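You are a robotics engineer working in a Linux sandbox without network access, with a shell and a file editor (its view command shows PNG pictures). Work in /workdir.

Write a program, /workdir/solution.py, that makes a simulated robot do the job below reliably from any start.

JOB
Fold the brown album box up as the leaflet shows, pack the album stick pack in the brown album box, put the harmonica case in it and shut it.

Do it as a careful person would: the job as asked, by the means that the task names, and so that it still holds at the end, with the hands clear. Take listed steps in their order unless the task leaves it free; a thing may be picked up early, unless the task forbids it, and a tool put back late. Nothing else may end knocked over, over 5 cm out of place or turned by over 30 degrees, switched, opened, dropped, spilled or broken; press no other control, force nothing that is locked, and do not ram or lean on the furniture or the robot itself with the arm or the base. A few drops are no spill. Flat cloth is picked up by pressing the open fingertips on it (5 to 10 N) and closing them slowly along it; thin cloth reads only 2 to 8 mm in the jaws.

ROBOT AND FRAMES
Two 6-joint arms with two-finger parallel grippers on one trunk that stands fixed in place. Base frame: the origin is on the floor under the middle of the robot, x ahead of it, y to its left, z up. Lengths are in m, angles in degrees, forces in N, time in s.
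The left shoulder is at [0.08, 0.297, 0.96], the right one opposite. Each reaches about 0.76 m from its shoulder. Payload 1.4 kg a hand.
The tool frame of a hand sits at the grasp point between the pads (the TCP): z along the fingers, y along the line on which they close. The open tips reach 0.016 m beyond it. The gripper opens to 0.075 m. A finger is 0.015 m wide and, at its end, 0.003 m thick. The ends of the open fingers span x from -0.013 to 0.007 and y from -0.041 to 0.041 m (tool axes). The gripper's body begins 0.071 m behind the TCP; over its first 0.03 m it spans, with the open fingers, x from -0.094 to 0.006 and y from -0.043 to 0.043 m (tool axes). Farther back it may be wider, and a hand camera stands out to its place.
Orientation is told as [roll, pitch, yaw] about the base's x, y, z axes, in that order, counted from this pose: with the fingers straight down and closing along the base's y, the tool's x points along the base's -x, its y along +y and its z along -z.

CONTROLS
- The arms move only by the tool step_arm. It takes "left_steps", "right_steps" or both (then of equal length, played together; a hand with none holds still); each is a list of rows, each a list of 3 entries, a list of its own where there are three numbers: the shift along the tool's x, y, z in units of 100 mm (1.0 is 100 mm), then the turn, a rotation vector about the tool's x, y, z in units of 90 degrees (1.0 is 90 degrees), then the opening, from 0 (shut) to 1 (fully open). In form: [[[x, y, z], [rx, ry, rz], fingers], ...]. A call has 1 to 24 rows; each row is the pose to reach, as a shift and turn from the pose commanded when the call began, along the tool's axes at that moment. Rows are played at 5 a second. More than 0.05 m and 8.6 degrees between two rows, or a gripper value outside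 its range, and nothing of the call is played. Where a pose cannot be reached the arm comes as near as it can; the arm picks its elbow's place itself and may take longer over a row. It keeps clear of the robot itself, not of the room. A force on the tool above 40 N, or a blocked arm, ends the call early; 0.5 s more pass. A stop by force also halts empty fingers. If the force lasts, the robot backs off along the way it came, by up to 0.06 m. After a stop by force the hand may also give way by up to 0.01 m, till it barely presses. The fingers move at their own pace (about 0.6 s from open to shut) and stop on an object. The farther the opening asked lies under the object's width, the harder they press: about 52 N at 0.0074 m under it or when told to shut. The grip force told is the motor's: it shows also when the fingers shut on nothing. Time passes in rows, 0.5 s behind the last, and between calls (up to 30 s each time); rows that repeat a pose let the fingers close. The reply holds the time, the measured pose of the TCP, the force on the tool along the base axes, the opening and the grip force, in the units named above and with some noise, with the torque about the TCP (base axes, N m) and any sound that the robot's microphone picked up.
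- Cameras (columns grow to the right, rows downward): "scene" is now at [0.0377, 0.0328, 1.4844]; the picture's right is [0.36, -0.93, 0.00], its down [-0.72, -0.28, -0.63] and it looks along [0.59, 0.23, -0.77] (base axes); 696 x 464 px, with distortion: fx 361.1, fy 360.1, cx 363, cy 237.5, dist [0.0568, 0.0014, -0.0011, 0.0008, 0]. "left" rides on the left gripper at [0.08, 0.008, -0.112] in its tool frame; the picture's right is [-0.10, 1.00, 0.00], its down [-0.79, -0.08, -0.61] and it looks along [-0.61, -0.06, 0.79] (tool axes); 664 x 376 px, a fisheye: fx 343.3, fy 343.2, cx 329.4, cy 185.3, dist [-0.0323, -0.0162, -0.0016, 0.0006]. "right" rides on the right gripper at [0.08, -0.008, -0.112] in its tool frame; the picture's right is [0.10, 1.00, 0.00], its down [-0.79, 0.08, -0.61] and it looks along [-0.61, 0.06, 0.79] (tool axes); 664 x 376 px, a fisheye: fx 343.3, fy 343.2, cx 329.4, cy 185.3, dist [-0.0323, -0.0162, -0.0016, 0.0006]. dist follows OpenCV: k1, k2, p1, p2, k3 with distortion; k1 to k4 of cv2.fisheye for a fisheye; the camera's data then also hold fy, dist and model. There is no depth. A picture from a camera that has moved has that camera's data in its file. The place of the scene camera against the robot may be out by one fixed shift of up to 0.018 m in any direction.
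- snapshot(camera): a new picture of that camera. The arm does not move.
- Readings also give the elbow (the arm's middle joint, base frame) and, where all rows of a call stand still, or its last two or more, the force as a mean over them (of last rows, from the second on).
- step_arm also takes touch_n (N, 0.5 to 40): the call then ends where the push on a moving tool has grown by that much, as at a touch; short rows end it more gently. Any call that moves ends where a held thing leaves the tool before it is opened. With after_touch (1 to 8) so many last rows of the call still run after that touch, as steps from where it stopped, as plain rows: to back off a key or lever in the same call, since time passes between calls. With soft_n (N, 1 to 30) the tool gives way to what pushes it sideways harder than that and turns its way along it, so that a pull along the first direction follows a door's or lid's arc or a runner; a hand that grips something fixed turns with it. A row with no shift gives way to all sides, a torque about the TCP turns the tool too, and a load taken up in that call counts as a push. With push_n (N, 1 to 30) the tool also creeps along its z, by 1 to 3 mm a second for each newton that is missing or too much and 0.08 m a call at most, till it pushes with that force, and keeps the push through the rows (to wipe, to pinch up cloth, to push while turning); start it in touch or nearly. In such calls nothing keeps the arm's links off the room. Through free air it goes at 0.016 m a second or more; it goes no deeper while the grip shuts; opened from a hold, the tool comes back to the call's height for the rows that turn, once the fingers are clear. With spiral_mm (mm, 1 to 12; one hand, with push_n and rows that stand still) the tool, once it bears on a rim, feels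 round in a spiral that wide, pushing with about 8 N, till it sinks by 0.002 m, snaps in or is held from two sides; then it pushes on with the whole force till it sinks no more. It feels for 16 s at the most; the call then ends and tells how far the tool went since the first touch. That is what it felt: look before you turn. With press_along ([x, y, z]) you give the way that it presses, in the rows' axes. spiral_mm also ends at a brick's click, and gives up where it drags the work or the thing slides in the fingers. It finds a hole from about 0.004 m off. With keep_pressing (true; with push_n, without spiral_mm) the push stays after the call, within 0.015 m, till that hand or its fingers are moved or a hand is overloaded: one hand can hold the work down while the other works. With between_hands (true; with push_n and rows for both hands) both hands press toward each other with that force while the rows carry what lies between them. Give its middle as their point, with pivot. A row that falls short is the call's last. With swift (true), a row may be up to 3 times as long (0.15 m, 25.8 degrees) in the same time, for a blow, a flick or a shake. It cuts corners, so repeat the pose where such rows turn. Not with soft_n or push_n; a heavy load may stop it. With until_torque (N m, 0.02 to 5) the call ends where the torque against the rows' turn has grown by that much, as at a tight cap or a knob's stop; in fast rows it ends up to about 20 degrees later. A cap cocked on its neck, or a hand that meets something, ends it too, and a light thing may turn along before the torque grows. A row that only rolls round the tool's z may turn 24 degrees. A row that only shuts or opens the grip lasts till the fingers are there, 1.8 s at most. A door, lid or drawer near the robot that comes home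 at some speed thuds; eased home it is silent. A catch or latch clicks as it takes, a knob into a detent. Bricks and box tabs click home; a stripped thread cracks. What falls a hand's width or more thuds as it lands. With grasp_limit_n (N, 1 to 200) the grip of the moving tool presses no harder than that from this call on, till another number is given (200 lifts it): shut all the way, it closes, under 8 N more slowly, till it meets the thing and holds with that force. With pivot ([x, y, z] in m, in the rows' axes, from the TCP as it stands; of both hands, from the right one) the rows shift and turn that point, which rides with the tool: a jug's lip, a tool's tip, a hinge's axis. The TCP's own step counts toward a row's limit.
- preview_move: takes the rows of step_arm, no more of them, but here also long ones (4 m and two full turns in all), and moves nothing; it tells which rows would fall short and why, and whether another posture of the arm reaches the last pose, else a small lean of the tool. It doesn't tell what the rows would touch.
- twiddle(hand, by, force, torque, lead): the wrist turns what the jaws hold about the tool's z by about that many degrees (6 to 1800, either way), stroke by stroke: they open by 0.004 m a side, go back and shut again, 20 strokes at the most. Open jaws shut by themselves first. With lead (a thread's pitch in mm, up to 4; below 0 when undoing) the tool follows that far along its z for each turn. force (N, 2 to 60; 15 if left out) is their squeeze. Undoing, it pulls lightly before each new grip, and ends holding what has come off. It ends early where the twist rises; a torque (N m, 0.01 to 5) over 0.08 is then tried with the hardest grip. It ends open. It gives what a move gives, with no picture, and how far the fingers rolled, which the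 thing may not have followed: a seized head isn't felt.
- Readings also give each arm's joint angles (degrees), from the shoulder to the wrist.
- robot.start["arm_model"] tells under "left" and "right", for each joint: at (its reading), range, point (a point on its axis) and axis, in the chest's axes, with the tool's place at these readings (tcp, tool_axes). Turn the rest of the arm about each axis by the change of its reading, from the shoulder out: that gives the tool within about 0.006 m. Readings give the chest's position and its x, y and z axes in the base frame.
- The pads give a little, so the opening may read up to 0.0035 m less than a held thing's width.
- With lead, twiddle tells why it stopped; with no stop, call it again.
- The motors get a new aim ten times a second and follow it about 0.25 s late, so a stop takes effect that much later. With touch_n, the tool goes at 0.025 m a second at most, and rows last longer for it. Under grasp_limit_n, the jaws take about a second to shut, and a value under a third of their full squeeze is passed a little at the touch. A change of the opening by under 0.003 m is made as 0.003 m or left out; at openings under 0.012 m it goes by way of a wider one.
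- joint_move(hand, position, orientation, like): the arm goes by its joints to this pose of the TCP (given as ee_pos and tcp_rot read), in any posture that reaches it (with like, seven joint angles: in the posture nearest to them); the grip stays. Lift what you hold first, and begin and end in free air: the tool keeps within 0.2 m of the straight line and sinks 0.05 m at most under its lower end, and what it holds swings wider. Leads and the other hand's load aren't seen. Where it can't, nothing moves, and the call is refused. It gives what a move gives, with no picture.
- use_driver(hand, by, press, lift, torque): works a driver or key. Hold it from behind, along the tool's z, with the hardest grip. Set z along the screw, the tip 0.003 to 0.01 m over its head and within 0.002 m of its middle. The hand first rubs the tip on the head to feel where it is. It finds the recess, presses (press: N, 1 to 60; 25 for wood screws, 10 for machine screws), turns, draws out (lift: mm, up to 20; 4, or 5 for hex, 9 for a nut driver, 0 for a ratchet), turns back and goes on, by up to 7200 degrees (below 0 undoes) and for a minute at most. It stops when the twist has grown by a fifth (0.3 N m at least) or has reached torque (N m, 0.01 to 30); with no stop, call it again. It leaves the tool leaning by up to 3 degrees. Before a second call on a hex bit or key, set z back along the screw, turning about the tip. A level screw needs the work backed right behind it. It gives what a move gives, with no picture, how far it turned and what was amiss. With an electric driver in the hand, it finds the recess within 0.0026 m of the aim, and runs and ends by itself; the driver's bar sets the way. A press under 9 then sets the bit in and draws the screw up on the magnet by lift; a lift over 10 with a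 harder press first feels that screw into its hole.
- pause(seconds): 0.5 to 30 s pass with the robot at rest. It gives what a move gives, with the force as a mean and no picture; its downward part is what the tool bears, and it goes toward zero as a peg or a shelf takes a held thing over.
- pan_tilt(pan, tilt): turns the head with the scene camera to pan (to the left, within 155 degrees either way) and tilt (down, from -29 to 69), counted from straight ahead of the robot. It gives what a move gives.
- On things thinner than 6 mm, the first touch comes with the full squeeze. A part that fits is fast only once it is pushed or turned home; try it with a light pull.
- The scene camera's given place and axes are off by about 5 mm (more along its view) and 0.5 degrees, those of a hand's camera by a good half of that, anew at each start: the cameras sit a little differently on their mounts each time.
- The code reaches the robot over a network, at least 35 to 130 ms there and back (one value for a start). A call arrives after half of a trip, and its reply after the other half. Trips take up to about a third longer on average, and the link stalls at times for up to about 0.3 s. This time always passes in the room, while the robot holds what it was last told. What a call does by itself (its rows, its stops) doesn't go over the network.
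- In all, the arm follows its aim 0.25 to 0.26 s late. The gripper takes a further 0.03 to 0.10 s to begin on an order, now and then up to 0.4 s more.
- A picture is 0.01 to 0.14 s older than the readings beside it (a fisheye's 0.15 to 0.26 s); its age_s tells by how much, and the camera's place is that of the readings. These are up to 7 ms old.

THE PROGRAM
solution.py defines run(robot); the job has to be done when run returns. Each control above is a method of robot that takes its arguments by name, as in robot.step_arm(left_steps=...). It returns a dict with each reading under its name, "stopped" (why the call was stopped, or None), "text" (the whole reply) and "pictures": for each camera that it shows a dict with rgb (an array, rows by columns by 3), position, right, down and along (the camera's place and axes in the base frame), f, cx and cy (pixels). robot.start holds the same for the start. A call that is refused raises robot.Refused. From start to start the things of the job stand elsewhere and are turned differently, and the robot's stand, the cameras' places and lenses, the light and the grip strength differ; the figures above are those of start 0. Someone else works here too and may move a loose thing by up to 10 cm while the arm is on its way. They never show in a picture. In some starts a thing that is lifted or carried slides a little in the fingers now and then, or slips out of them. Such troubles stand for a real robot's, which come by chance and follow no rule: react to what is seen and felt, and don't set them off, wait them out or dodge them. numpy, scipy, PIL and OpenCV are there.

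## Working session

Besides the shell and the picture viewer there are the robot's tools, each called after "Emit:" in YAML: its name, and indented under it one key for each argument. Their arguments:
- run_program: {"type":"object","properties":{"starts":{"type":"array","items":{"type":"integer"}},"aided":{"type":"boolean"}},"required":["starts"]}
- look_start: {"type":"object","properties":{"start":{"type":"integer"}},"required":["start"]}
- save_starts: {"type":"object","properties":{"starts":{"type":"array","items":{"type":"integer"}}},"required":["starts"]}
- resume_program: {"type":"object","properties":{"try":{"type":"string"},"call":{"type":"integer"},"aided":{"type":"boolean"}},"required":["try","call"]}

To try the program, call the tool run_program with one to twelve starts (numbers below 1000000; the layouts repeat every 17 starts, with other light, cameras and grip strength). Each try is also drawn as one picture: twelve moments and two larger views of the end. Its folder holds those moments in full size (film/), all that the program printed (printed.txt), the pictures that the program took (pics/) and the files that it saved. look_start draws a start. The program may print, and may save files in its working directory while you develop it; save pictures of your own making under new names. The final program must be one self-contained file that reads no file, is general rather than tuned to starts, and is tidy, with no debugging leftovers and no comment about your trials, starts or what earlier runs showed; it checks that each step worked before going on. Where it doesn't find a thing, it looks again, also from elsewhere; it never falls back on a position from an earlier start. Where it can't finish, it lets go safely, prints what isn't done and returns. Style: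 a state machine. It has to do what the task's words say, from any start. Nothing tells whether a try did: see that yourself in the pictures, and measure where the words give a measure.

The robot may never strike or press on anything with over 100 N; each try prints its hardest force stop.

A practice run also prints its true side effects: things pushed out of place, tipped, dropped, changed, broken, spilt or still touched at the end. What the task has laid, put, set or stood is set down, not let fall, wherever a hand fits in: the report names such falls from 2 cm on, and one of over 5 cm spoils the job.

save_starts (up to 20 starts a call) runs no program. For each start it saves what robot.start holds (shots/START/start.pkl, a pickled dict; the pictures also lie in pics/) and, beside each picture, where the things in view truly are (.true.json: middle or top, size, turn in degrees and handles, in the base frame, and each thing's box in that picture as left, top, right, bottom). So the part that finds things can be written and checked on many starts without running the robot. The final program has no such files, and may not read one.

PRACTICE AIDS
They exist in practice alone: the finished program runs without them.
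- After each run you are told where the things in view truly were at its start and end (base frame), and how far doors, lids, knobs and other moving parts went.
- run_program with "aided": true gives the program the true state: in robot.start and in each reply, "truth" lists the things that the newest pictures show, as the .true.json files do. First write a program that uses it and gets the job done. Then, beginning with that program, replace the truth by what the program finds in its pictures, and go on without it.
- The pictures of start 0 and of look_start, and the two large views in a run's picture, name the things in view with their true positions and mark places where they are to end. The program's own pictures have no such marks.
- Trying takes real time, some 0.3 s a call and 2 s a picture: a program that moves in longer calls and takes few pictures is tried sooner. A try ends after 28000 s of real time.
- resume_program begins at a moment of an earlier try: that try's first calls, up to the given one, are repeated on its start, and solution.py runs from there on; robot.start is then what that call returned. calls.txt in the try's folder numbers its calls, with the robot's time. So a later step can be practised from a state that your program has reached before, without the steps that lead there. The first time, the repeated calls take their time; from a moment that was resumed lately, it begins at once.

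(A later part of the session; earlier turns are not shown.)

Emit:
run_program:
  starts: [104,115,116,117,118,119,121,122,123,125,126,128]
  aided: true

```text
start 104: the program ran to its end; ended at 1031 s after 500 calls; force stops 1, the hardest at 40 N; side effects: none; picture: runs/103_start104/film.png
truly, at the start (base frame, m): brown album box middle [0.349, 0.063, 0.741], turned 42.0 degrees; album stick pack middle [0.506, -0.15, 0.749], turned 166.0 degrees; brown album box inside top [0.348, 0.064, 0.743], turned 42.0 degrees; harmonica case middle [0.6, -0.013, 0.751], turned 167.0 degrees; brown album box back wall middle [0.278, 0.142, 0.741], turned to -0.0 degrees (shut 90.0, open 0.0); brown album box right side middle [0.439, 0.144, 0.741], turned to 0.0 degrees (shut 90.0, open 0.0); brown album box right back ear middle [0.368, 0.222, 0.741], turned to 0.0 degrees (shut 90.0, open 0.0); brown album box left side middle [0.259, -0.018, 0.741], turned to 0.0 degrees (shut 90.0, open 0.0); brown album box left back ear middle [0.188, 0.06, 0.741], turned to 0.0 degrees (shut 90.0, open 0.0); brown album box front wall middle [0.42, -0.016, 0.741], turned to -0.0 degrees (shut 90.0, open 0.0); brown album box lid middle [0.21, 0.217, 0.741], turned to 0.0 degrees (shut 90.0, open 0.0); brown album box wall top middle [0.439, -0.037, 0.741], turned to -0.0 degrees (shut 90.0, open 0.0); brown album box right lid wing middle [0.29, 0.293, 0.741], turned to 0.0 degrees (shut 90.0, open 0.0); brown album box right front ear middle [0.511, 0.064, 0.741], turned to -0.0 degrees (shut 90.0, open 0.0); brown album box left lid wing middle [0.126, 0.145, 0.741], turned to 0.0 degrees (shut 90.0, open 0.0); brown album box left front ear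 middle [0.331, -0.098, 0.741], turned to -0.0 degrees (shut 90.0, open 0.0)
truly, at the end (base frame, m): brown album box middle [0.479, -0.065, 0.741], turned 29.0 degrees; album stick pack middle [0.442, -0.076, 0.752], turned -60.0 degrees; brown album box inside top [0.478, -0.064, 0.743], turned 29.0 degrees; harmonica case middle [0.504, -0.038, 0.754], turned 119.0 degrees; album box leaflet middle [0.496, 0.389, 0.873], turned -45.0 degrees; teal band t-shirt middle [0.041, 0.775, 0.776], its own corners (two of the hem, then the upper outer ends) [[-0.018, 0.828, 0.745], [0.039, 0.783, 0.745], [0.007, 0.671, 0.745], [0.057, 0.868, 0.745]], the middle of its top edge [0.084, 0.699, 0.749], 21% lying open; shirt basket middle [0.033, 0.771, 0.785], turned -135.0 degrees
truly, parts that move: brown album box back wall turns from 90 (shut) to 0 (open) degrees: -0 at the start, -1.6 to 90.5 on the way, 87.6 at the end; brown album box right side turns from 90 (shut) to 0 (open) degrees: 0 at the start, 0 to 141.2 on the way, 89.7 at the end; brown album box right back ear turns from 90 (shut) to 0 (open) degrees: 0 at the start, -13.8 to 156.6 on the way, 89.4 at the end; brown album box left side turns from 90 (shut) to 0 (open) degrees: 0 at the start, 0 to 141.2 on the way, 90.1 at the end; brown album box left back ear turns from 90 (shut) to 0 (open) degrees: 0 at the start, -10.8 to 157.2 on the way, 89.4 at the end; brown album box front wall turns from 90 (shut) to 0 (open) degrees: -0 at the start, -0 to 91.1 on the way, 89.4 at the end; brown album box lid turns from 90 (shut) to 0 (open) degrees: 0 at the start, -0.1 to 94.9 on the way, 94.9 at the end; brown album box wall top turns from 90 (shut) to 0 (open) degrees: -0 at the start, -0 to 95.5 on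 the way, 83.8 at the end
The box is folded, packed and shut.

start 115: the program ran to its end; ended at 1171 s after 592 calls; force stops 1, the hardest at 40 N; side effects: none; picture: runs/103_start115/film.png
truly, at the start (base frame, m): brown album box middle [0.414, 0.234, 0.741], turned 37.0 degrees; album stick pack middle [0.547, 0.004, 0.749], turned 61.0 degrees; brown album box inside top [0.413, 0.235, 0.743], turned 37.0 degrees; harmonica case middle [0.652, 0.072, 0.751], turned -22.0 degrees; brown album box left back ear middle [0.254, 0.244, 0.741], turned to 0.0 degrees (shut 90.0, open 0.0); brown album box back wall middle [0.35, 0.318, 0.741], turned to -0.0 degrees (shut 90.0, open 0.0); brown album box left side middle [0.318, 0.16, 0.741], turned to 0.0 degrees (shut 90.0, open 0.0); brown album box left lid wing middle [0.199, 0.334, 0.741], turned to 0.0 degrees (shut 90.0, open 0.0); brown album box lid middle [0.289, 0.399, 0.741], turned to 0.0 degrees (shut 90.0, open 0.0); brown album box right back ear middle [0.446, 0.391, 0.741], turned to 0.0 degrees (shut 90.0, open 0.0); brown album box left front ear middle [0.383, 0.075, 0.741], turned to -0.0 degrees (shut 90.0, open 0.0); brown album box front wall middle [0.479, 0.149, 0.741], turned to -0.0 degrees (shut 90.0, open 0.0); brown album box right side middle [0.511, 0.307, 0.741], turned to 0.0 degrees (shut 90.0, open 0.0); brown album box right lid wing middle [0.375, 0.468, 0.741], turned to 0.0 degrees (shut 90.0, open 0.0); brown album box lid flap middle [0.23, 0.475, 0.741], turned to 0.0 degrees (shut 90.0, open 0.0); brown album box wall top middle [0.496, 0.127, 0.741], turned to -0.0 degrees (shut 90.0, open 0.0)
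truly, at the end (base frame, m): brown album box middle [0.506, 0.037, 0.741], turned 25.0 degrees; album stick pack middle [0.472, 0.03, 0.752], turned 114.0 degrees; brown album box inside top [0.506, 0.038, 0.743], turned 25.0 degrees; harmonica case middle [0.534, 0.065, 0.754], turned -66.0 degrees; album box leaflet middle [0.57, 0.463, 0.873], turned -45.0 degrees; teal band t-shirt middle [0.112, 0.846, 0.776], its own corners (two of the hem, then the upper outer ends) [[0.053, 0.899, 0.745], [0.109, 0.853, 0.745], [0.077, 0.741, 0.745], [0.127, 0.939, 0.745]], the middle of its top edge [0.155, 0.77, 0.749], 21% lying open; shirt basket middle [0.103, 0.841, 0.785], turned -135.0 degrees
truly, parts that move: brown album box left back ear turns from 90 (shut) to 0 (open) degrees: 0 at the start, -8.4 to 151.2 on the way, 89.4 at the end; brown album box back wall turns from 90 (shut) to 0 (open) degrees: -0 at the start, -1 to 90.5 on the way, 87.6 at the end; brown album box left side turns from 90 (shut) to 0 (open) degrees: 0 at the start, 0 to 140.2 on the way, 89.9 at the end; brown album box left lid wing turns from 90 (shut) to 0 (open) degrees: 0 at the start, 0 to 171.9 on the way, 101.7 at the end; brown album box lid turns from 90 (shut) to 0 (open) degrees: 0 at the start, -4.4 to 94.9 on the way, 94.8 at the end; brown album box right back ear turns from 90 (shut) to 0 (open) degrees: 0 at the start, -6.7 to 157 on the way, 89.5 at the end; brown album box left front ear turns from 90 (shut) to 0 (open) degrees: -0 at the start, -8.2 to 144.1 on the way, 89.6 at the end; brown album box front wall turns from 90 (shut) to 0 (open) degrees: -0 at the start, -0 to 91.3 on the way, 89.4 at the end
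The box is folded, packed and shut.

start 116: the program ran to its end; ended at 1167 s after 569 calls; force stops 1, the hardest at 40 N; side effects: none; picture: runs/103_start116/film.png
truly, at the start (base frame, m): brown album box middle [0.432, 0.086, 0.741], turned 43.0 degrees; album stick pack middle [0.564, -0.139, 0.749], turned -105.0 degrees; brown album box inside top [0.43, 0.087, 0.743], turned 43.0 degrees; harmonica case middle [0.692, -0.058, 0.751], turned 138.0 degrees; brown album box left back ear middle [0.271, 0.08, 0.741], turned to 0.0 degrees (shut 90.0, open 0.0); brown album box back wall middle [0.359, 0.164, 0.741], turned to -0.0 degrees (shut 90.0, open 0.0); brown album box left side middle [0.343, 0.003, 0.741], turned to 0.0 degrees (shut 90.0, open 0.0); brown album box left lid wing middle [0.207, 0.163, 0.741], turned to 0.0 degrees (shut 90.0, open 0.0); brown album box lid middle [0.289, 0.237, 0.741], turned to 0.0 degrees (shut 90.0, open 0.0); brown album box left front ear middle [0.417, -0.075, 0.741], turned to -0.0 degrees (shut 90.0, open 0.0); brown album box right back ear middle [0.447, 0.246, 0.741], turned to 0.0 degrees (shut 90.0, open 0.0); brown album box front wall middle [0.505, 0.009, 0.741], turned to -0.0 degrees (shut 90.0, open 0.0); brown album box right side middle [0.52, 0.169, 0.741], turned to 0.0 degrees (shut 90.0, open 0.0); brown album box right lid wing middle [0.368, 0.315, 0.741], turned to 0.0 degrees (shut 90.0, open 0.0); brown album box lid flap middle [0.223, 0.307, 0.741], turned to 0.0 degrees (shut 90.0, open 0.0); brown album box wall top middle [0.524, -0.011, 0.741], turned to -0.0 degrees (shut 90.0, open 0.0)
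truly, at the end (base frame, m): brown album box middle [0.496, -0.003, 0.741], turned 25.0 degrees; album stick pack middle [0.456, -0.007, 0.752], turned -64.0 degrees; brown album box inside top [0.495, -0.001, 0.743], turned 25.0 degrees; harmonica case middle [0.523, 0.032, 0.754], turned 114.0 degrees; shirt basket middle [0.139, 0.735, 0.785], turned -135.0 degrees
truly, parts that move: brown album box left back ear turns from 90 (shut) to 0 (open) degrees: 0 at the start, -11.9 to 152.2 on the way, 89.4 at the end; brown album box back wall turns from 90 (shut) to 0 (open) degrees: -0 at the start, -0.6 to 90.6 on the way, 87.6 at the end; brown album box left side turns from 90 (shut) to 0 (open) degrees: 0 at the start, 0 to 140.3 on the way, 89.7 at the end; brown album box left lid wing turns from 90 (shut) to 0 (open) degrees: 0 at the start, 0 to 159.9 on the way, 94 at the end; brown album box lid turns from 90 (shut) to 0 (open) degrees: 0 at the start, -4.1 to 94.9 on the way, 94.9 at the end; brown album box left front ear turns from 90 (shut) to 0 (open) degrees: -0 at the start, -11.9 to 148.1 on the way, 89.6 at the end; brown album box right back ear turns from 90 (shut) to 0 (open) degrees: 0 at the start, -8.5 to 159.2 on the way, 89.6 at the end; brown album box front wall turns from 90 (shut) to 0 (open) degrees: -0 at the start, -0 to 90.9 on the way, 89.4 at the end
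The box is folded, packed and shut.

start 117: the program ran to its end; ended at 1063 s after 510 calls; force stops 2, the hardest at 40 N; side effects: none; picture: runs/103_start117/film.png
truly, at the start (base frame, m): brown album box middle [0.42, 0.071, 0.741], turned 44.0 degrees; album stick pack middle [0.562, -0.223, 0.749], turned 72.0 degrees; brown album box inside top [0.419, 0.072, 0.743], turned 44.0 degrees; harmonica case middle [0.596, -0.094, 0.751], turned 129.0 degrees; brown album box lid flap middle [0.208, 0.288, 0.741], turned to 0.0 degrees (shut 90.0, open 0.0); brown album box right lid wing middle [0.352, 0.299, 0.741], turned to 0.0 degrees (shut 90.0, open 0.0); brown album box lid middle [0.275, 0.219, 0.741], turned to 0.0 degrees (shut 90.0, open 0.0); teal band t-shirt middle [0.112, 0.704, 0.776], its own corners (two of the hem, then the upper outer ends) [[0.053, 0.757, 0.745], [0.11, 0.712, 0.745], [0.077, 0.6, 0.745], [0.128, 0.798, 0.745]], the middle of its top edge [0.155, 0.629, 0.749], 21% lying open; album box leaflet middle [0.565, 0.318, 0.873], turned -45.0 degrees; shirt basket middle [0.103, 0.7, 0.785], turned -135.0 degrees; brown album box right back ear middle [0.433, 0.231, 0.741], turned to 0.0 degrees (shut 90.0, open 0.0); brown album box back wall middle [0.346, 0.147, 0.741], turned to -0.0 degrees (shut 90.0, open 0.0); brown album box left lid wing middle [0.194, 0.144, 0.741], turned to 0.0 degrees (shut 90.0, open 0.0)
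truly, at the end (base frame, m): brown album box middle [0.486, -0.099, 0.741], turned 27.0 degrees; album stick pack middle [0.444, -0.112, 0.752], turned 117.0 degrees; brown album box inside top [0.485, -0.098, 0.743], turned 27.0 degrees; harmonica case middle [0.507, -0.079, 0.754], turned -66.0 degrees; shirt basket middle [0.103, 0.7, 0.785], turned -135.0 degrees
truly, parts that move: brown album box lid flap turns from 90 (shut) to 0 (open) degrees: 0 at the start, 0 to 110.4 on the way, 84.8 at the end; brown album box right lid wing turns from 90 (shut) to 0 (open) degrees: 0 at the start, 0 to 162.9 on the way, 95.7 at the end; brown album box lid turns from 90 (shut) to 0 (open) degrees: 0 at the start, -4.3 to 94.9 on the way, 94.9 at the end; brown album box right back ear turns from 90 (shut) to 0 (open) degrees: 0 at the start, -14.3 to 159 on the way, 89.4 at the end; brown album box back wall turns from 90 (shut) to 0 (open) degrees: -0 at the start, -1.1 to 90.6 on the way, 87.6 at the end; brown album box left lid wing turns from 90 (shut) to 0 (open) degrees: 0 at the start, 0 to 161.3 on the way, 94.8 at the end; brown album box left side turns from 90 (shut) to 0 (open) degrees: 0 at the start, 0 to 142.6 on the way, 89.9 at the end; brown album box left back ear turns from 90 (shut) to 0 (open) degrees: 0 at the start, -13.8 to 155.5 on the way, 89.4 at the end
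The box is folded, packed and shut.

start 118: the program ran to its end; ended at 1606 s after 797 calls; force stops 5, the hardest at 40 N; side effects: none; picture: runs/103_start118/film.png
truly, at the start (base frame, m): brown album box middle [0.441, 0.158, 0.741], turned 19.0 degrees; album stick pack middle [0.451, -0.157, 0.749], turned 108.0 degrees; brown album box inside top [0.44, 0.16, 0.743], turned 19.0 degrees; harmonica case middle [0.55, -0.161, 0.751], turned -55.0 degrees; brown album box lid flap middle [0.343, 0.446, 0.741], turned to 0.0 degrees (shut 90.0, open 0.0); brown album box lid middle [0.374, 0.355, 0.741], turned to -0.0 degrees (shut 90.0, open 0.0); brown album box left lid wing middle [0.268, 0.322, 0.741], turned to 0.0 degrees (shut 90.0, open 0.0); brown album box right lid wing middle [0.478, 0.393, 0.741], turned to 0.0 degrees (shut 90.0, open 0.0); brown album box back wall middle [0.407, 0.259, 0.741], turned to -0.0 degrees (shut 90.0, open 0.0); brown album box left back ear middle [0.292, 0.22, 0.741], turned to 0.0 degrees (shut 90.0, open 0.0); brown album box right back ear middle [0.521, 0.297, 0.741], turned to 0.0 degrees (shut 90.0, open 0.0)
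truly, at the end (base frame, m): brown album box middle [0.466, -0.064, 0.741], turned 27.0 degrees; album stick pack middle [0.423, -0.065, 0.752], turned 119.0 degrees; brown album box inside top [0.465, -0.062, 0.743], turned 27.0 degrees; harmonica case middle [0.484, -0.034, 0.754], turned 116.0 degrees
truly, parts that move: brown album box lid flap turns from 90 (shut) to 0 (open) degrees: 0 at the start, 0 to 108.3 on the way, 84.9 at the end; brown album box lid turns from 90 (shut) to 0 (open) degrees: -0 at the start, -3.6 to 94.8 on the way, 94.8 at the end; brown album box left lid wing turns from 90 (shut) to 0 (open) degrees: 0 at the start, 0 to 170.9 on the way, 101 at the end; brown album box right lid wing turns from 90 (shut) to 0 (open) degrees: 0 at the start, 0 to 151.1 on the way, 88.9 at the end; brown album box back wall turns from 90 (shut) to 0 (open) degrees: -0 at the start, -1.1 to 90.5 on the way, 87.6 at the end; brown album box left back ear turns from 90 (shut) to 0 (open) degrees: 0 at the start, -6.4 to 157.9 on the way, 89.5 at the end; brown album box right back ear turns from 90 (shut) to 0 (open) degrees: 0 at the start, -3.9 to 157.9 on the way, 89.7 at the end; brown album box left side turns from 90 (shut) to 0 (open) degrees: 0 at the start, 0 to 138.6 on the way, 89.7 at the end
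The box is folded, packed and shut.

start 119: the program ran to its end; ended at 1288 s after 655 calls; force stops 0; side effects: none; picture: runs/103_start119/film.png
truly, at the start (base frame, m): brown album box middle [0.436, 0.229, 0.741], turned 41.0 degrees; album stick pack middle [0.543, -0.026, 0.749], turned 178.0 degrees; brown album box inside top [0.435, 0.231, 0.743], turned 41.0 degrees; harmonica case middle [0.638, 0.041, 0.751], turned -84.0 degrees; brown album box left back ear middle [0.275, 0.23, 0.741], turned to 0.0 degrees (shut 90.0, open 0.0); brown album box back wall middle [0.366, 0.31, 0.741], turned to -0.0 degrees (shut 90.0, open 0.0); brown album box left side middle [0.344, 0.15, 0.741], turned to 0.0 degrees (shut 90.0, open 0.0); brown album box left lid wing middle [0.214, 0.316, 0.741], turned to 0.0 degrees (shut 90.0, open 0.0); brown album box lid middle [0.3, 0.386, 0.741], turned to 0.0 degrees (shut 90.0, open 0.0); brown album box right back ear middle [0.458, 0.388, 0.741], turned to 0.0 degrees (shut 90.0, open 0.0); brown album box left front ear middle [0.415, 0.069, 0.741], turned to -0.0 degrees (shut 90.0, open 0.0); brown album box front wall middle [0.505, 0.149, 0.741], turned to -0.0 degrees (shut 90.0, open 0.0); brown album box lid flap middle [0.237, 0.459, 0.741], turned to 0.0 degrees (shut 90.0, open 0.0); brown album box right lid wing middle [0.382, 0.461, 0.741], turned to 0.0 degrees (shut 90.0, open 0.0); brown album box right side middle [0.527, 0.309, 0.741], turned to 0.0 degrees (shut 90.0, open 0.0); brown album box wall top middle [0.524, 0.128, 0.741], turned to -0.0 degrees (shut 90.0, open 0.0)
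truly, at the end (base frame, m): brown album box middle [0.461, 0.067, 0.741], turned 23.0 degrees; album stick pack middle [0.427, 0.066, 0.752], turned 113.0 degrees; brown album box inside top [0.46, 0.068, 0.743], turned 23.0 degrees; harmonica case middle [0.492, 0.099, 0.754], turned -67.0 degrees; album box leaflet middle [0.568, 0.461, 0.873], turned -46.0 degrees; teal band t-shirt middle [0.112, 0.846, 0.776], its own corners (two of the hem, then the upper outer ends) [[0.053, 0.899, 0.745], [0.109, 0.853, 0.745], [0.077, 0.741, 0.745], [0.127, 0.939, 0.745]], the middle of its top edge [0.155, 0.77, 0.749], 21% lying open; shirt basket middle [0.103, 0.841, 0.785], turned -135.0 degrees
truly, parts that move: brown album box left back ear turns from 90 (shut) to 0 (open) degrees: 0 at the start, -8 to 148.4 on the way, 89.4 at the end; brown album box back wall turns from 90 (shut) to 0 (open) degrees: -0 at the start, -1.7 to 90.5 on the way, 87.6 at the end; brown album box left side turns from 90 (shut) to 0 (open) degrees: 0 at the start, 0 to 139.9 on the way, 89.7 at the end; brown album box left lid wing turns from 90 (shut) to 0 (open) degrees: 0 at the start, 0 to 169.4 on the way, 100.1 at the end; brown album box lid turns from 90 (shut) to 0 (open) degrees: 0 at the start, -3.6 to 94.9 on the way, 94.8 at the end; brown album box right back ear turns from 90 (shut) to 0 (open) degrees: 0 at the start, -7 to 158.1 on the way, 89.4 at the end; brown album box left front ear turns from 90 (shut) to 0 (open) degrees: -0 at the start, -7.8 to 146.1 on the way, 89.6 at the end; brown album box front wall turns from 90 (shut) to 0 (open) degrees: -0 at the start, -0 to 91.3 on the way, 89.4 at the end
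The box is folded, packed and shut.

start 121: the program ran to its end; ended at 1206 s after 593 calls; force stops 3, the hardest at 40 N; side effects: none; picture: runs/103_start121/film.png
truly, at the start (base frame, m): brown album box middle [0.349, 0.063, 0.741], turned 42.0 degrees; album stick pack middle [0.506, -0.15, 0.749], turned 166.0 degrees; brown album box inside top [0.348, 0.064, 0.743], turned 42.0 degrees; harmonica case middle [0.6, -0.013, 0.751], turned 167.0 degrees; brown album box right back ear middle [0.368, 0.222, 0.741], turned to 0.0 degrees (shut 90.0, open 0.0); brown album box right side middle [0.439, 0.144, 0.741], turned to 0.0 degrees (shut 90.0, open 0.0); brown album box back wall middle [0.278, 0.142, 0.741], turned to -0.0 degrees (shut 90.0, open 0.0); brown album box right lid wing middle [0.29, 0.293, 0.741], turned to 0.0 degrees (shut 90.0, open 0.0); brown album box lid middle [0.21, 0.217, 0.741], turned to 0.0 degrees (shut 90.0, open 0.0); brown album box right front ear middle [0.511, 0.064, 0.741], turned to -0.0 degrees (shut 90.0, open 0.0); brown album box front wall middle [0.42, -0.016, 0.741], turned to -0.0 degrees (shut 90.0, open 0.0); album box leaflet middle [0.495, 0.389, 0.873], turned -45.0 degrees; brown album box left back ear middle [0.188, 0.06, 0.741], turned to 0.0 degrees (shut 90.0, open 0.0); brown album box left side middle [0.259, -0.018, 0.741], turned to 0.0 degrees (shut 90.0, open 0.0); brown album box wall top middle [0.439, -0.037, 0.741], turned to -0.0 degrees (shut 90.0, open 0.0); brown album box left lid wing middle [0.126, 0.145, 0.741], turned to 0.0 degrees (shut 90.0, open 0.0)
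truly, at the end (base frame, m): brown album box middle [0.479, -0.084, 0.741], turned 24.0 degrees; album stick pack middle [0.437, -0.083, 0.752], turned -67.0 degrees; brown album box inside top [0.479, -0.082, 0.743], turned 24.0 degrees; harmonica case middle [0.504, -0.055, 0.754], turned 112.0 degrees; album box leaflet middle [0.496, 0.39, 0.873], turned -45.0 degrees; teal band t-shirt middle [0.041, 0.775, 0.776], its own corners (two of the hem, then the upper outer ends) [[-0.018, 0.828, 0.745], [0.039, 0.783, 0.745], [0.007, 0.671, 0.745], [0.057, 0.868, 0.745]], the middle of its top edge [0.084, 0.699, 0.749], 21% lying open; shirt basket middle [0.033, 0.771, 0.785], turned -135.0 degrees
truly, parts that move: brown album box right back ear turns from 90 (shut) to 0 (open) degrees: 0 at the start, -10.7 to 157.8 on the way, 89.4 at the end; brown album box right side turns from 90 (shut) to 0 (open) degrees: 0 at the start, 0 to 139.7 on the way, 89.7 at the end; brown album box back wall turns from 90 (shut) to 0 (open) degrees: -0 at the start, -1.4 to 90.5 on the way, 87.6 at the end; brown album box right lid wing turns from 90 (shut) to 0 (open) degrees: 0 at the start, 0 to 158.8 on the way, 93.1 at the end; brown album box lid turns from 90 (shut) to 0 (open) degrees: 0 at the start, -0.1 to 94.9 on the way, 94.9 at the end; brown album box right front ear turns from 90 (shut) to 0 (open) degrees: -0 at the start, -10.7 to 145.9 on the way, 89.6 at the end; brown album box front wall turns from 90 (shut) to 0 (open) degrees: -0 at the start, -0 to 90.9 on the way, 89.4 at the end; brown album box left back ear turns from 90 (shut) to 0 (open) degrees: 0 at the start, -14.8 to 157.2 on the way, 89.5 at the end
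The box is folded, packed and shut.

start 122: the program ran to its end; ended at 1382 s after 657 calls; force stops 2, the hardest at 40 N; side effects: none; picture: runs/103_start122/film.png
truly, at the start (base frame, m): brown album box middle [0.417, 0.083, 0.741], turned 58.0 degrees; album stick pack middle [0.533, -0.17, 0.749], turned -127.0 degrees; brown album box inside top [0.415, 0.084, 0.743], turned 58.0 degrees; harmonica case middle [0.644, -0.049, 0.751], turned -38.0 degrees; brown album box back wall middle [0.327, 0.14, 0.741], turned to -0.0 degrees (shut 90.0, open 0.0); brown album box right back ear middle [0.392, 0.242, 0.741], turned to 0.0 degrees (shut 90.0, open 0.0); brown album box lid middle [0.242, 0.194, 0.741], turned to 0.0 degrees (shut 90.0, open 0.0); brown album box right side middle [0.482, 0.185, 0.741], turned to 0.0 degrees (shut 90.0, open 0.0); brown album box right lid wing middle [0.299, 0.29, 0.741], turned to 0.0 degrees (shut 90.0, open 0.0); brown album box left back ear middle [0.262, 0.038, 0.741], turned to 0.0 degrees (shut 90.0, open 0.0); album box leaflet middle [0.565, 0.318, 0.873], turned -45.0 degrees; brown album box left lid wing middle [0.18, 0.102, 0.741], turned to 0.0 degrees (shut 90.0, open 0.0); brown album box left side middle [0.352, -0.019, 0.741], turned to 0.0 degrees (shut 90.0, open 0.0); brown album box lid flap middle [0.16, 0.246, 0.741], turned to 0.0 degrees (shut 90.0, open 0.0); brown album box front wall middle [0.506, 0.026, 0.741], turned to -0.0 degrees (shut 90.0, open 0.0); brown album box right front ear middle [0.572, 0.127, 0.741], turned to -0.0 degrees (shut 90.0, open 0.0)
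truly, at the end (base frame, m): brown album box middle [0.484, -0.065, 0.741], turned 26.0 degrees; album stick pack middle [0.443, -0.071, 0.752], turned -63.0 degrees; brown album box inside top [0.484, -0.064, 0.743], turned 26.0 degrees; harmonica case middle [0.502, -0.034, 0.754], turned 117.0 degrees; teal band t-shirt middle [0.112, 0.704, 0.776], its own corners (two of the hem, then the upper outer ends) [[0.053, 0.757, 0.745], [0.109, 0.712, 0.745], [0.077, 0.6, 0.745], [0.127, 0.798, 0.745]], the middle of its top edge [0.155, 0.629, 0.749], 21% lying open; shirt basket middle [0.103, 0.7, 0.785], turned -135.0 degrees
truly, parts that move: brown album box back wall turns from 90 (shut) to 0 (open) degrees: -0 at the start, -0.6 to 90.6 on the way, 87.6 at the end; brown album box right back ear turns from 90 (shut) to 0 (open) degrees: 0 at the start, -12.9 to 158 on the way, 89.4 at the end; brown album box lid turns from 90 (shut) to 0 (open) degrees: 0 at the start, -3.8 to 94.9 on the way, 94.9 at the end; brown album box right side turns from 90 (shut) to 0 (open) degrees: 0 at the start, 0 to 142.2 on the way, 89.8 at the end; brown album box right lid wing turns from 90 (shut) to 0 (open) degrees: 0 at the start, 0 to 161.9 on the way, 94.9 at the end; brown album box left back ear turns from 90 (shut) to 0 (open) degrees: 0 at the start, -17.5 to 159 on the way, 89.4 at the end; brown album box left lid wing turns from 90 (shut) to 0 (open) degrees: 0 at the start, 0 to 157.1 on the way, 92.3 at the end; brown album box left side turns from 90 (shut) to 0 (open) degrees: 0 at the start, 0 to 143.9 on the way, 89.7 at the end
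The box is folded, packed and shut.

start 123: the program ran to its end; ended at 1107 s after 531 calls; force stops 0; side effects: none; picture: runs/103_start123/film.png
truly, at the start (base frame, m): brown album box middle [0.345, 0.139, 0.741], turned 53.0 degrees; album stick pack middle [0.515, -0.06, 0.749], turned 87.0 degrees; brown album box inside top [0.344, 0.14, 0.743], turned 53.0 degrees; harmonica case middle [0.607, -0.002, 0.751], turned -37.0 degrees; brown album box back wall middle [0.26, 0.204, 0.741], turned to -0.0 degrees (shut 90.0, open 0.0); brown album box right back ear middle [0.334, 0.299, 0.741], turned to 0.0 degrees (shut 90.0, open 0.0); brown album box right side middle [0.418, 0.235, 0.741], turned to 0.0 degrees (shut 90.0, open 0.0); brown album box lid middle [0.18, 0.265, 0.741], turned to 0.0 degrees (shut 90.0, open 0.0); brown album box right lid wing middle [0.245, 0.355, 0.741], turned to 0.0 degrees (shut 90.0, open 0.0); album box leaflet middle [0.495, 0.389, 0.873], turned -45.0 degrees; brown album box left back ear middle [0.187, 0.107, 0.741], turned to 0.0 degrees (shut 90.0, open 0.0); brown album box left lid wing middle [0.11, 0.179, 0.741], turned to 0.0 degrees (shut 90.0, open 0.0); brown album box left side middle [0.271, 0.043, 0.741], turned to 0.0 degrees (shut 90.0, open 0.0); brown album box front wall middle [0.429, 0.075, 0.741], turned to -0.0 degrees (shut 90.0, open 0.0); brown album box lid flap middle [0.104, 0.324, 0.741], turned to 0.0 degrees (shut 90.0, open 0.0); brown album box right front ear middle [0.504, 0.17, 0.741], turned to -0.0 degrees (shut 90.0, open 0.0)
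truly, at the end (base frame, m): brown album box middle [0.471, -0.081, 0.741], turned 29.0 degrees; album stick pack middle [0.432, -0.096, 0.752], turned 118.0 degrees; brown album box inside top [0.47, -0.079, 0.743], turned 29.0 degrees; harmonica case middle [0.493, -0.053, 0.754], turned 120.0 degrees; album box leaflet middle [0.496, 0.389, 0.873], turned -45.0 degrees; teal band t-shirt middle [0.041, 0.775, 0.776], its own corners (two of the hem, then the upper outer ends) [[-0.018, 0.828, 0.745], [0.039, 0.783, 0.745], [0.006, 0.671, 0.745], [0.057, 0.868, 0.745]], the middle of its top edge [0.084, 0.699, 0.749], 21% lying open; shirt basket middle [0.032, 0.771, 0.785], turned -135.0 degrees
truly, parts that move: brown album box back wall turns from 90 (shut) to 0 (open) degrees: -0 at the start, -1.4 to 90.5 on the way, 87.6 at the end; brown album box right back ear turns from 90 (shut) to 0 (open) degrees: 0 at the start, -13.7 to 157.6 on the way, 89.4 at the end; brown album box right side turns from 90 (shut) to 0 (open) degrees: 0 at the start, 0 to 142.6 on the way, 89.7 at the end; brown album box lid turns from 90 (shut) to 0 (open) degrees: 0 at the start, -0.1 to 94.9 on the way, 94.9 at the end; brown album box right lid wing turns from 90 (shut) to 0 (open) degrees: 0 at the start, 0 to 157.6 on the way, 92.5 at the end; brown album box left back ear turns from 90 (shut) to 0 (open) degrees: 0 at the start, -13.9 to 156.4 on the way, 89.5 at the end; brown album box left lid wing turns from 90 (shut) to 0 (open) degrees: 0 at the start, 0 to 159.9 on the way, 93.9 at the end; brown album box left side turns from 90 (shut) to 0 (open) degrees: 0 at the start, 0 to 142.6 on the way, 90.3 at the end
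The box is folded, packed and shut.

start 125: the program ran to its end; ended at 1189 s after 597 calls; force stops 2, the hardest at 40 N; side effects: none; picture: runs/103_start125/film.png
truly, at the start (base frame, m): brown album box middle [0.461, 0.149, 0.741], turned -7.0 degrees; album stick pack middle [0.399, -0.164, 0.749], turned -86.0 degrees; brown album box inside top [0.461, 0.151, 0.743], turned -7.0 degrees; harmonica case middle [0.554, -0.102, 0.751], turned -162.0 degrees; brown album box left lid wing middle [0.376, 0.372, 0.741], turned to 0.0 degrees (shut 90.0, open 0.0); brown album box left back ear middle [0.353, 0.269, 0.741], turned to 0.0 degrees (shut 90.0, open 0.0); brown album box lid flap middle [0.497, 0.451, 0.741], turned to 0.0 degrees (shut 90.0, open 0.0); brown album box lid middle [0.486, 0.355, 0.741], turned to 0.0 degrees (shut 90.0, open 0.0); cooler power button middle [0.689, -0.513, 0.76], slid to -0.0 (shut 0.0, open 0.001); brown album box back wall middle [0.473, 0.255, 0.741], turned to -0.0 degrees (shut 90.0, open 0.0); brown album box left side middle [0.34, 0.164, 0.741], turned to 0.0 degrees (shut 90.0, open 0.0); cooler speed button middle [0.718, -0.481, 0.76], slid to -0.0 (shut 0.0, open 0.001); cooler cool button middle [0.748, -0.45, 0.76], slid to -0.0 (shut 0.0, open 0.001)
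truly, at the end (base frame, m): brown album box middle [0.432, 0.027, 0.741], turned 19.0 degrees; album stick pack middle [0.395, 0.029, 0.752], turned -70.0 degrees; brown album box inside top [0.431, 0.028, 0.743], turned 19.0 degrees; harmonica case middle [0.463, 0.055, 0.754], turned -70.0 degrees
truly, parts that move: brown album box left lid wing turns from 90 (shut) to 0 (open) degrees: 0 at the start, 0 to 161.8 on the way, 94.8 at the end; brown album box left back ear turns from 90 (shut) to 0 (open) degrees: 0 at the start, -6.7 to 158.4 on the way, 89.5 at the end; brown album box lid flap turns from 90 (shut) to 0 (open) degrees: 0 at the start, 0 to 107.6 on the way, 84.8 at the end; brown album box lid turns from 90 (shut) to 0 (open) degrees: 0 at the start, -2.7 to 94.9 on the way, 94.9 at the end; cooler power button slides from 0 (shut) to 1 (open) mm: -0 at the start, -0 to -0 on the way, -0 at the end; brown album box back wall turns from 90 (shut) to 0 (open) degrees: -0 at the start, -1.1 to 90.6 on the way, 87.6 at the end; brown album box left side turns from 90 (shut) to 0 (open) degrees: 0 at the start, 0 to 139 on the way, 89.7 at the end; cooler speed button slides from 0 (shut) to 1 (open) mm: -0 at the start, -0 to -0 on the way, -0 at the end
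The box is folded, packed and shut.

start 126: the program ran to its end; ended at 958 s after 485 calls; force stops 1, the hardest at 40 N; side effects: none; picture: runs/103_start126/film.png
truly, at the start (base frame, m): brown album box middle [0.431, 0.163, 0.741], turned 17.0 degrees; album stick pack middle [0.396, -0.156, 0.749], turned 145.0 degrees; brown album box inside top [0.43, 0.165, 0.743], turned 17.0 degrees; harmonica case middle [0.489, -0.124, 0.751], turned 87.0 degrees; brown album box left side middle [0.315, 0.128, 0.741], turned to 0.0 degrees (shut 90.0, open 0.0); brown album box left back ear middle [0.284, 0.229, 0.741], turned to 0.0 degrees (shut 90.0, open 0.0); brown album box back wall middle [0.4, 0.265, 0.741], turned to -0.0 degrees (shut 90.0, open 0.0); brown album box left front ear middle [0.346, 0.025, 0.741], turned to -0.0 degrees (shut 90.0, open 0.0); brown album box left lid wing middle [0.264, 0.332, 0.741], turned to 0.0 degrees (shut 90.0, open 0.0); brown album box lid middle [0.371, 0.362, 0.741], turned to -0.0 degrees (shut 90.0, open 0.0); brown album box front wall middle [0.462, 0.061, 0.741], turned to -0.0 degrees (shut 90.0, open 0.0); brown album box wall top middle [0.47, 0.035, 0.741], turned to -0.0 degrees (shut 90.0, open 0.0); brown album box right back ear middle [0.516, 0.3, 0.741], turned to 0.0 degrees (shut 90.0, open 0.0); brown album box right side middle [0.547, 0.198, 0.741], turned to 0.0 degrees (shut 90.0, open 0.0); brown album box inner wall middle [0.478, 0.009, 0.741], turned to -0.0 degrees (shut 90.0, open 0.0); brown album box right lid wing middle [0.476, 0.397, 0.741], turned to 0.0 degrees (shut 90.0, open 0.0)
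truly, at the end (base frame, m): brown album box middle [0.476, 0.027, 0.741], turned 28.0 degrees; album stick pack middle [0.439, 0.024, 0.752], turned 118.0 degrees; brown album box inside top [0.475, 0.029, 0.743], turned 28.0 degrees; harmonica case middle [0.619, -0.046, 0.751], turned 173.0 degrees
truly, parts that move: brown album box left side turns from 90 (shut) to 0 (open) degrees: 0 at the start, 0 to 137.7 on the way, 89.7 at the end; brown album box left back ear turns from 90 (shut) to 0 (open) degrees: 0 at the start, -6.5 to 157.2 on the way, 89.4 at the end; brown album box back wall turns from 90 (shut) to 0 (open) degrees: -0 at the start, -0.7 to 90.5 on the way, 87.6 at the end; brown album box left front ear turns from 90 (shut) to 0 (open) degrees: -0 at the start, -6.5 to 148.2 on the way, 89.6 at the end; brown album box left lid wing turns from 90 (shut) to 0 (open) degrees: 0 at the start, 0 to 165.8 on the way, 97 at the end; brown album box lid turns from 90 (shut) to 0 (open) degrees: -0 at the start, -3 to 94.9 on the way, 94.9 at the end; brown album box front wall turns from 90 (shut) to 0 (open) degrees: -0 at the start, -0 to 91.4 on the way, 89.4 at the end; brown album box wall top turns from 90 (shut) to 0 (open) degrees: -0 at the start, -0 to 93.6 on the way, 84 at the end
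The box is folded, packed and shut.

start 128: the program ran to its end; ended at 1136 s after 579 calls; force stops 0; side effects: none; picture: runs/103_start128/film.png
truly, at the start (base frame, m): brown album box middle [0.468, 0.118, 0.741], turned 30.0 degrees; album stick pack middle [0.681, -0.094, 0.749], turned 44.0 degrees; brown album box inside top [0.468, 0.12, 0.743], turned 30.0 degrees; harmonica case middle [0.688, 0.019, 0.751], turned -131.0 degrees; brown album box left back ear middle [0.311, 0.148, 0.741], turned to 0.0 degrees (shut 90.0, open 0.0); brown album box back wall middle [0.415, 0.21, 0.741], turned to -0.0 degrees (shut 90.0, open 0.0); brown album box left lid wing middle [0.266, 0.244, 0.741], turned to 0.0 degrees (shut 90.0, open 0.0); brown album box lid middle [0.363, 0.297, 0.741], turned to 0.0 degrees (shut 90.0, open 0.0); brown album box left side middle [0.364, 0.057, 0.741], turned to 0.0 degrees (shut 90.0, open 0.0); brown album box left front ear middle [0.418, -0.036, 0.741], turned to -0.0 degrees (shut 90.0, open 0.0); brown album box right back ear middle [0.519, 0.271, 0.741], turned to 0.0 degrees (shut 90.0, open 0.0); brown album box right lid wing middle [0.457, 0.356, 0.741], turned to 0.0 degrees (shut 90.0, open 0.0); brown album box lid flap middle [0.315, 0.38, 0.741], turned to 0.0 degrees (shut 90.0, open 0.0); brown album box right side middle [0.573, 0.18, 0.741], turned to 0.0 degrees (shut 90.0, open 0.0); brown album box front wall middle [0.522, 0.027, 0.741], turned to -0.0 degrees (shut 90.0, open 0.0); brown album box wall top middle [0.536, 0.003, 0.741], turned to -0.0 degrees (shut 90.0, open 0.0)
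truly, at the end (base frame, m): brown album box middle [0.509, 0.03, 0.741], turned 25.0 degrees; album stick pack middle [0.474, 0.025, 0.752], turned 115.0 degrees; brown album box inside top [0.508, 0.031, 0.743], turned 25.0 degrees; harmonica case middle [0.536, 0.051, 0.754], turned 115.0 degrees; teal band t-shirt middle [0.183, 0.775, 0.776], its own corners (two of the hem, then the upper outer ends) [[0.124, 0.828, 0.745], [0.18, 0.783, 0.745], [0.148, 0.671, 0.745], [0.198, 0.868, 0.745]], the middle of its top edge [0.226, 0.699, 0.749], 21% lying open; shirt basket middle [0.174, 0.771, 0.785], turned -135.0 degrees
truly, parts that move: brown album box left back ear turns from 90 (shut) to 0 (open) degrees: 0 at the start, -8.6 to 151 on the way, 89.4 at the end; brown album box back wall turns from 90 (shut) to 0 (open) degrees: -0 at the start, -1.4 to 90.5 on the way, 87.6 at the end; brown album box left lid wing turns from 90 (shut) to 0 (open) degrees: 0 at the start, 0 to 156.6 on the way, 92 at the end; brown album box lid turns from 90 (shut) to 0 (open) degrees: 0 at the start, -4 to 94.9 on the way, 94.9 at the end; brown album box left side turns from 90 (shut) to 0 (open) degrees: 0 at the start, 0 to 138.7 on the way, 89.7 at the end; brown album box left front ear turns from 90 (shut) to 0 (open) degrees: -0 at the start, -8.6 to 150 on the way, 89.6 at the end; brown album box right back ear turns from 90 (shut) to 0 (open) degrees: 0 at the start, -6.6 to 159.1 on the way, 89.5 at the end; brown album box right lid wing turns from 90 (shut) to 0 (open) degrees: 0 at the start, 0 to 157.1 on the way, 92 at the end
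The box is folded, packed and shut.
```

```bash
cd /workdir; sed -n '/^== pack 0/,/^== wings 0/p' runs/103_start126/log.txt | cut -c1-220 | head -120
```

```text
== pack 0 call 275 t=566 back=8 beL=90 beR=91 front=89 feL=90 feR=90 inner=95 sL=89 sR=89 top=84
276 travel R w75
277 travel R w75
ROOM [('l', 'album stick pack', 180, 25)] '23') [420.1 196.9  27. ]
278 travel L w75
279 LOOK l ok 0.88 dbox[-1.1 -4.6 -0.5]
280 travel L w75
281 ITEM album l [ 394.  -159.8] -35 true [ 396. -156.  749.] 145
282 take L (-185,-308,6) w69
283 take L (-184,-308,5) w53
284 take L (-184,-309,5) w49 g21
285 carry L (-184,-302,35) w49 g22
286 carry L (-113,-160,68) w49 g21
287 carry L (-33,6,68) w49 g22
288 carry L (-33,7,19) w49 g21
289 carry L (-37,9,8) w49 g21
290 release L (-40,10,6) w64
291 release L (-40,9,78) w64
292 travel L w75
293 ITEM album l [383.9 187.1] -65 true [382. 195. 752.] 117
== pack 1 call 293 t=603 
ROOM [('l', 'harmonica case', 180, 40)] '22') [420.7 195.6  26.7]
294 travel L w75
295 LOOK l ok 0.76 dbox[-0.3 -3.3 -0.1]
296 travel L w75
297 ITEM harmo l [ 485.5 -127.5] -93 true [ 489. -124.  751.] 87
298 take L (-89,-320,7) w56
299 take L (-89,-320,6) w39
300 take L (-89,-320,6) w36 g23
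301 carry L (-90,-314,10) w36 g23
302 carry L (-33,-165,64) w35 g23
303 carry L (38,6,66) w35 g23 box(371,329,42)
304 carry L (39,4,21) w35 g23
305 carry L (40,5,20) w35 g23
306 release L (39,3,21) w50
307 release L (37,3,76) w50
308 travel L w75
309 ITEM harmo l no true [460. 217. 751.] 117
310 travel L w75
311 ITEM harmo l no true [460. 217. 751.] 117
312 travel L w75
313 pan_tilt
315 ITEM harmo s [459.8 212.7] -64 true [460. 217. 751.] 117
== pack 2 call 315 t=637 
== wings 0 call 315 t=637 back=8 beL=90 beR=91 front=89 feL=90 feR=90 inner=95 sL=89 sR=89 top=84
```

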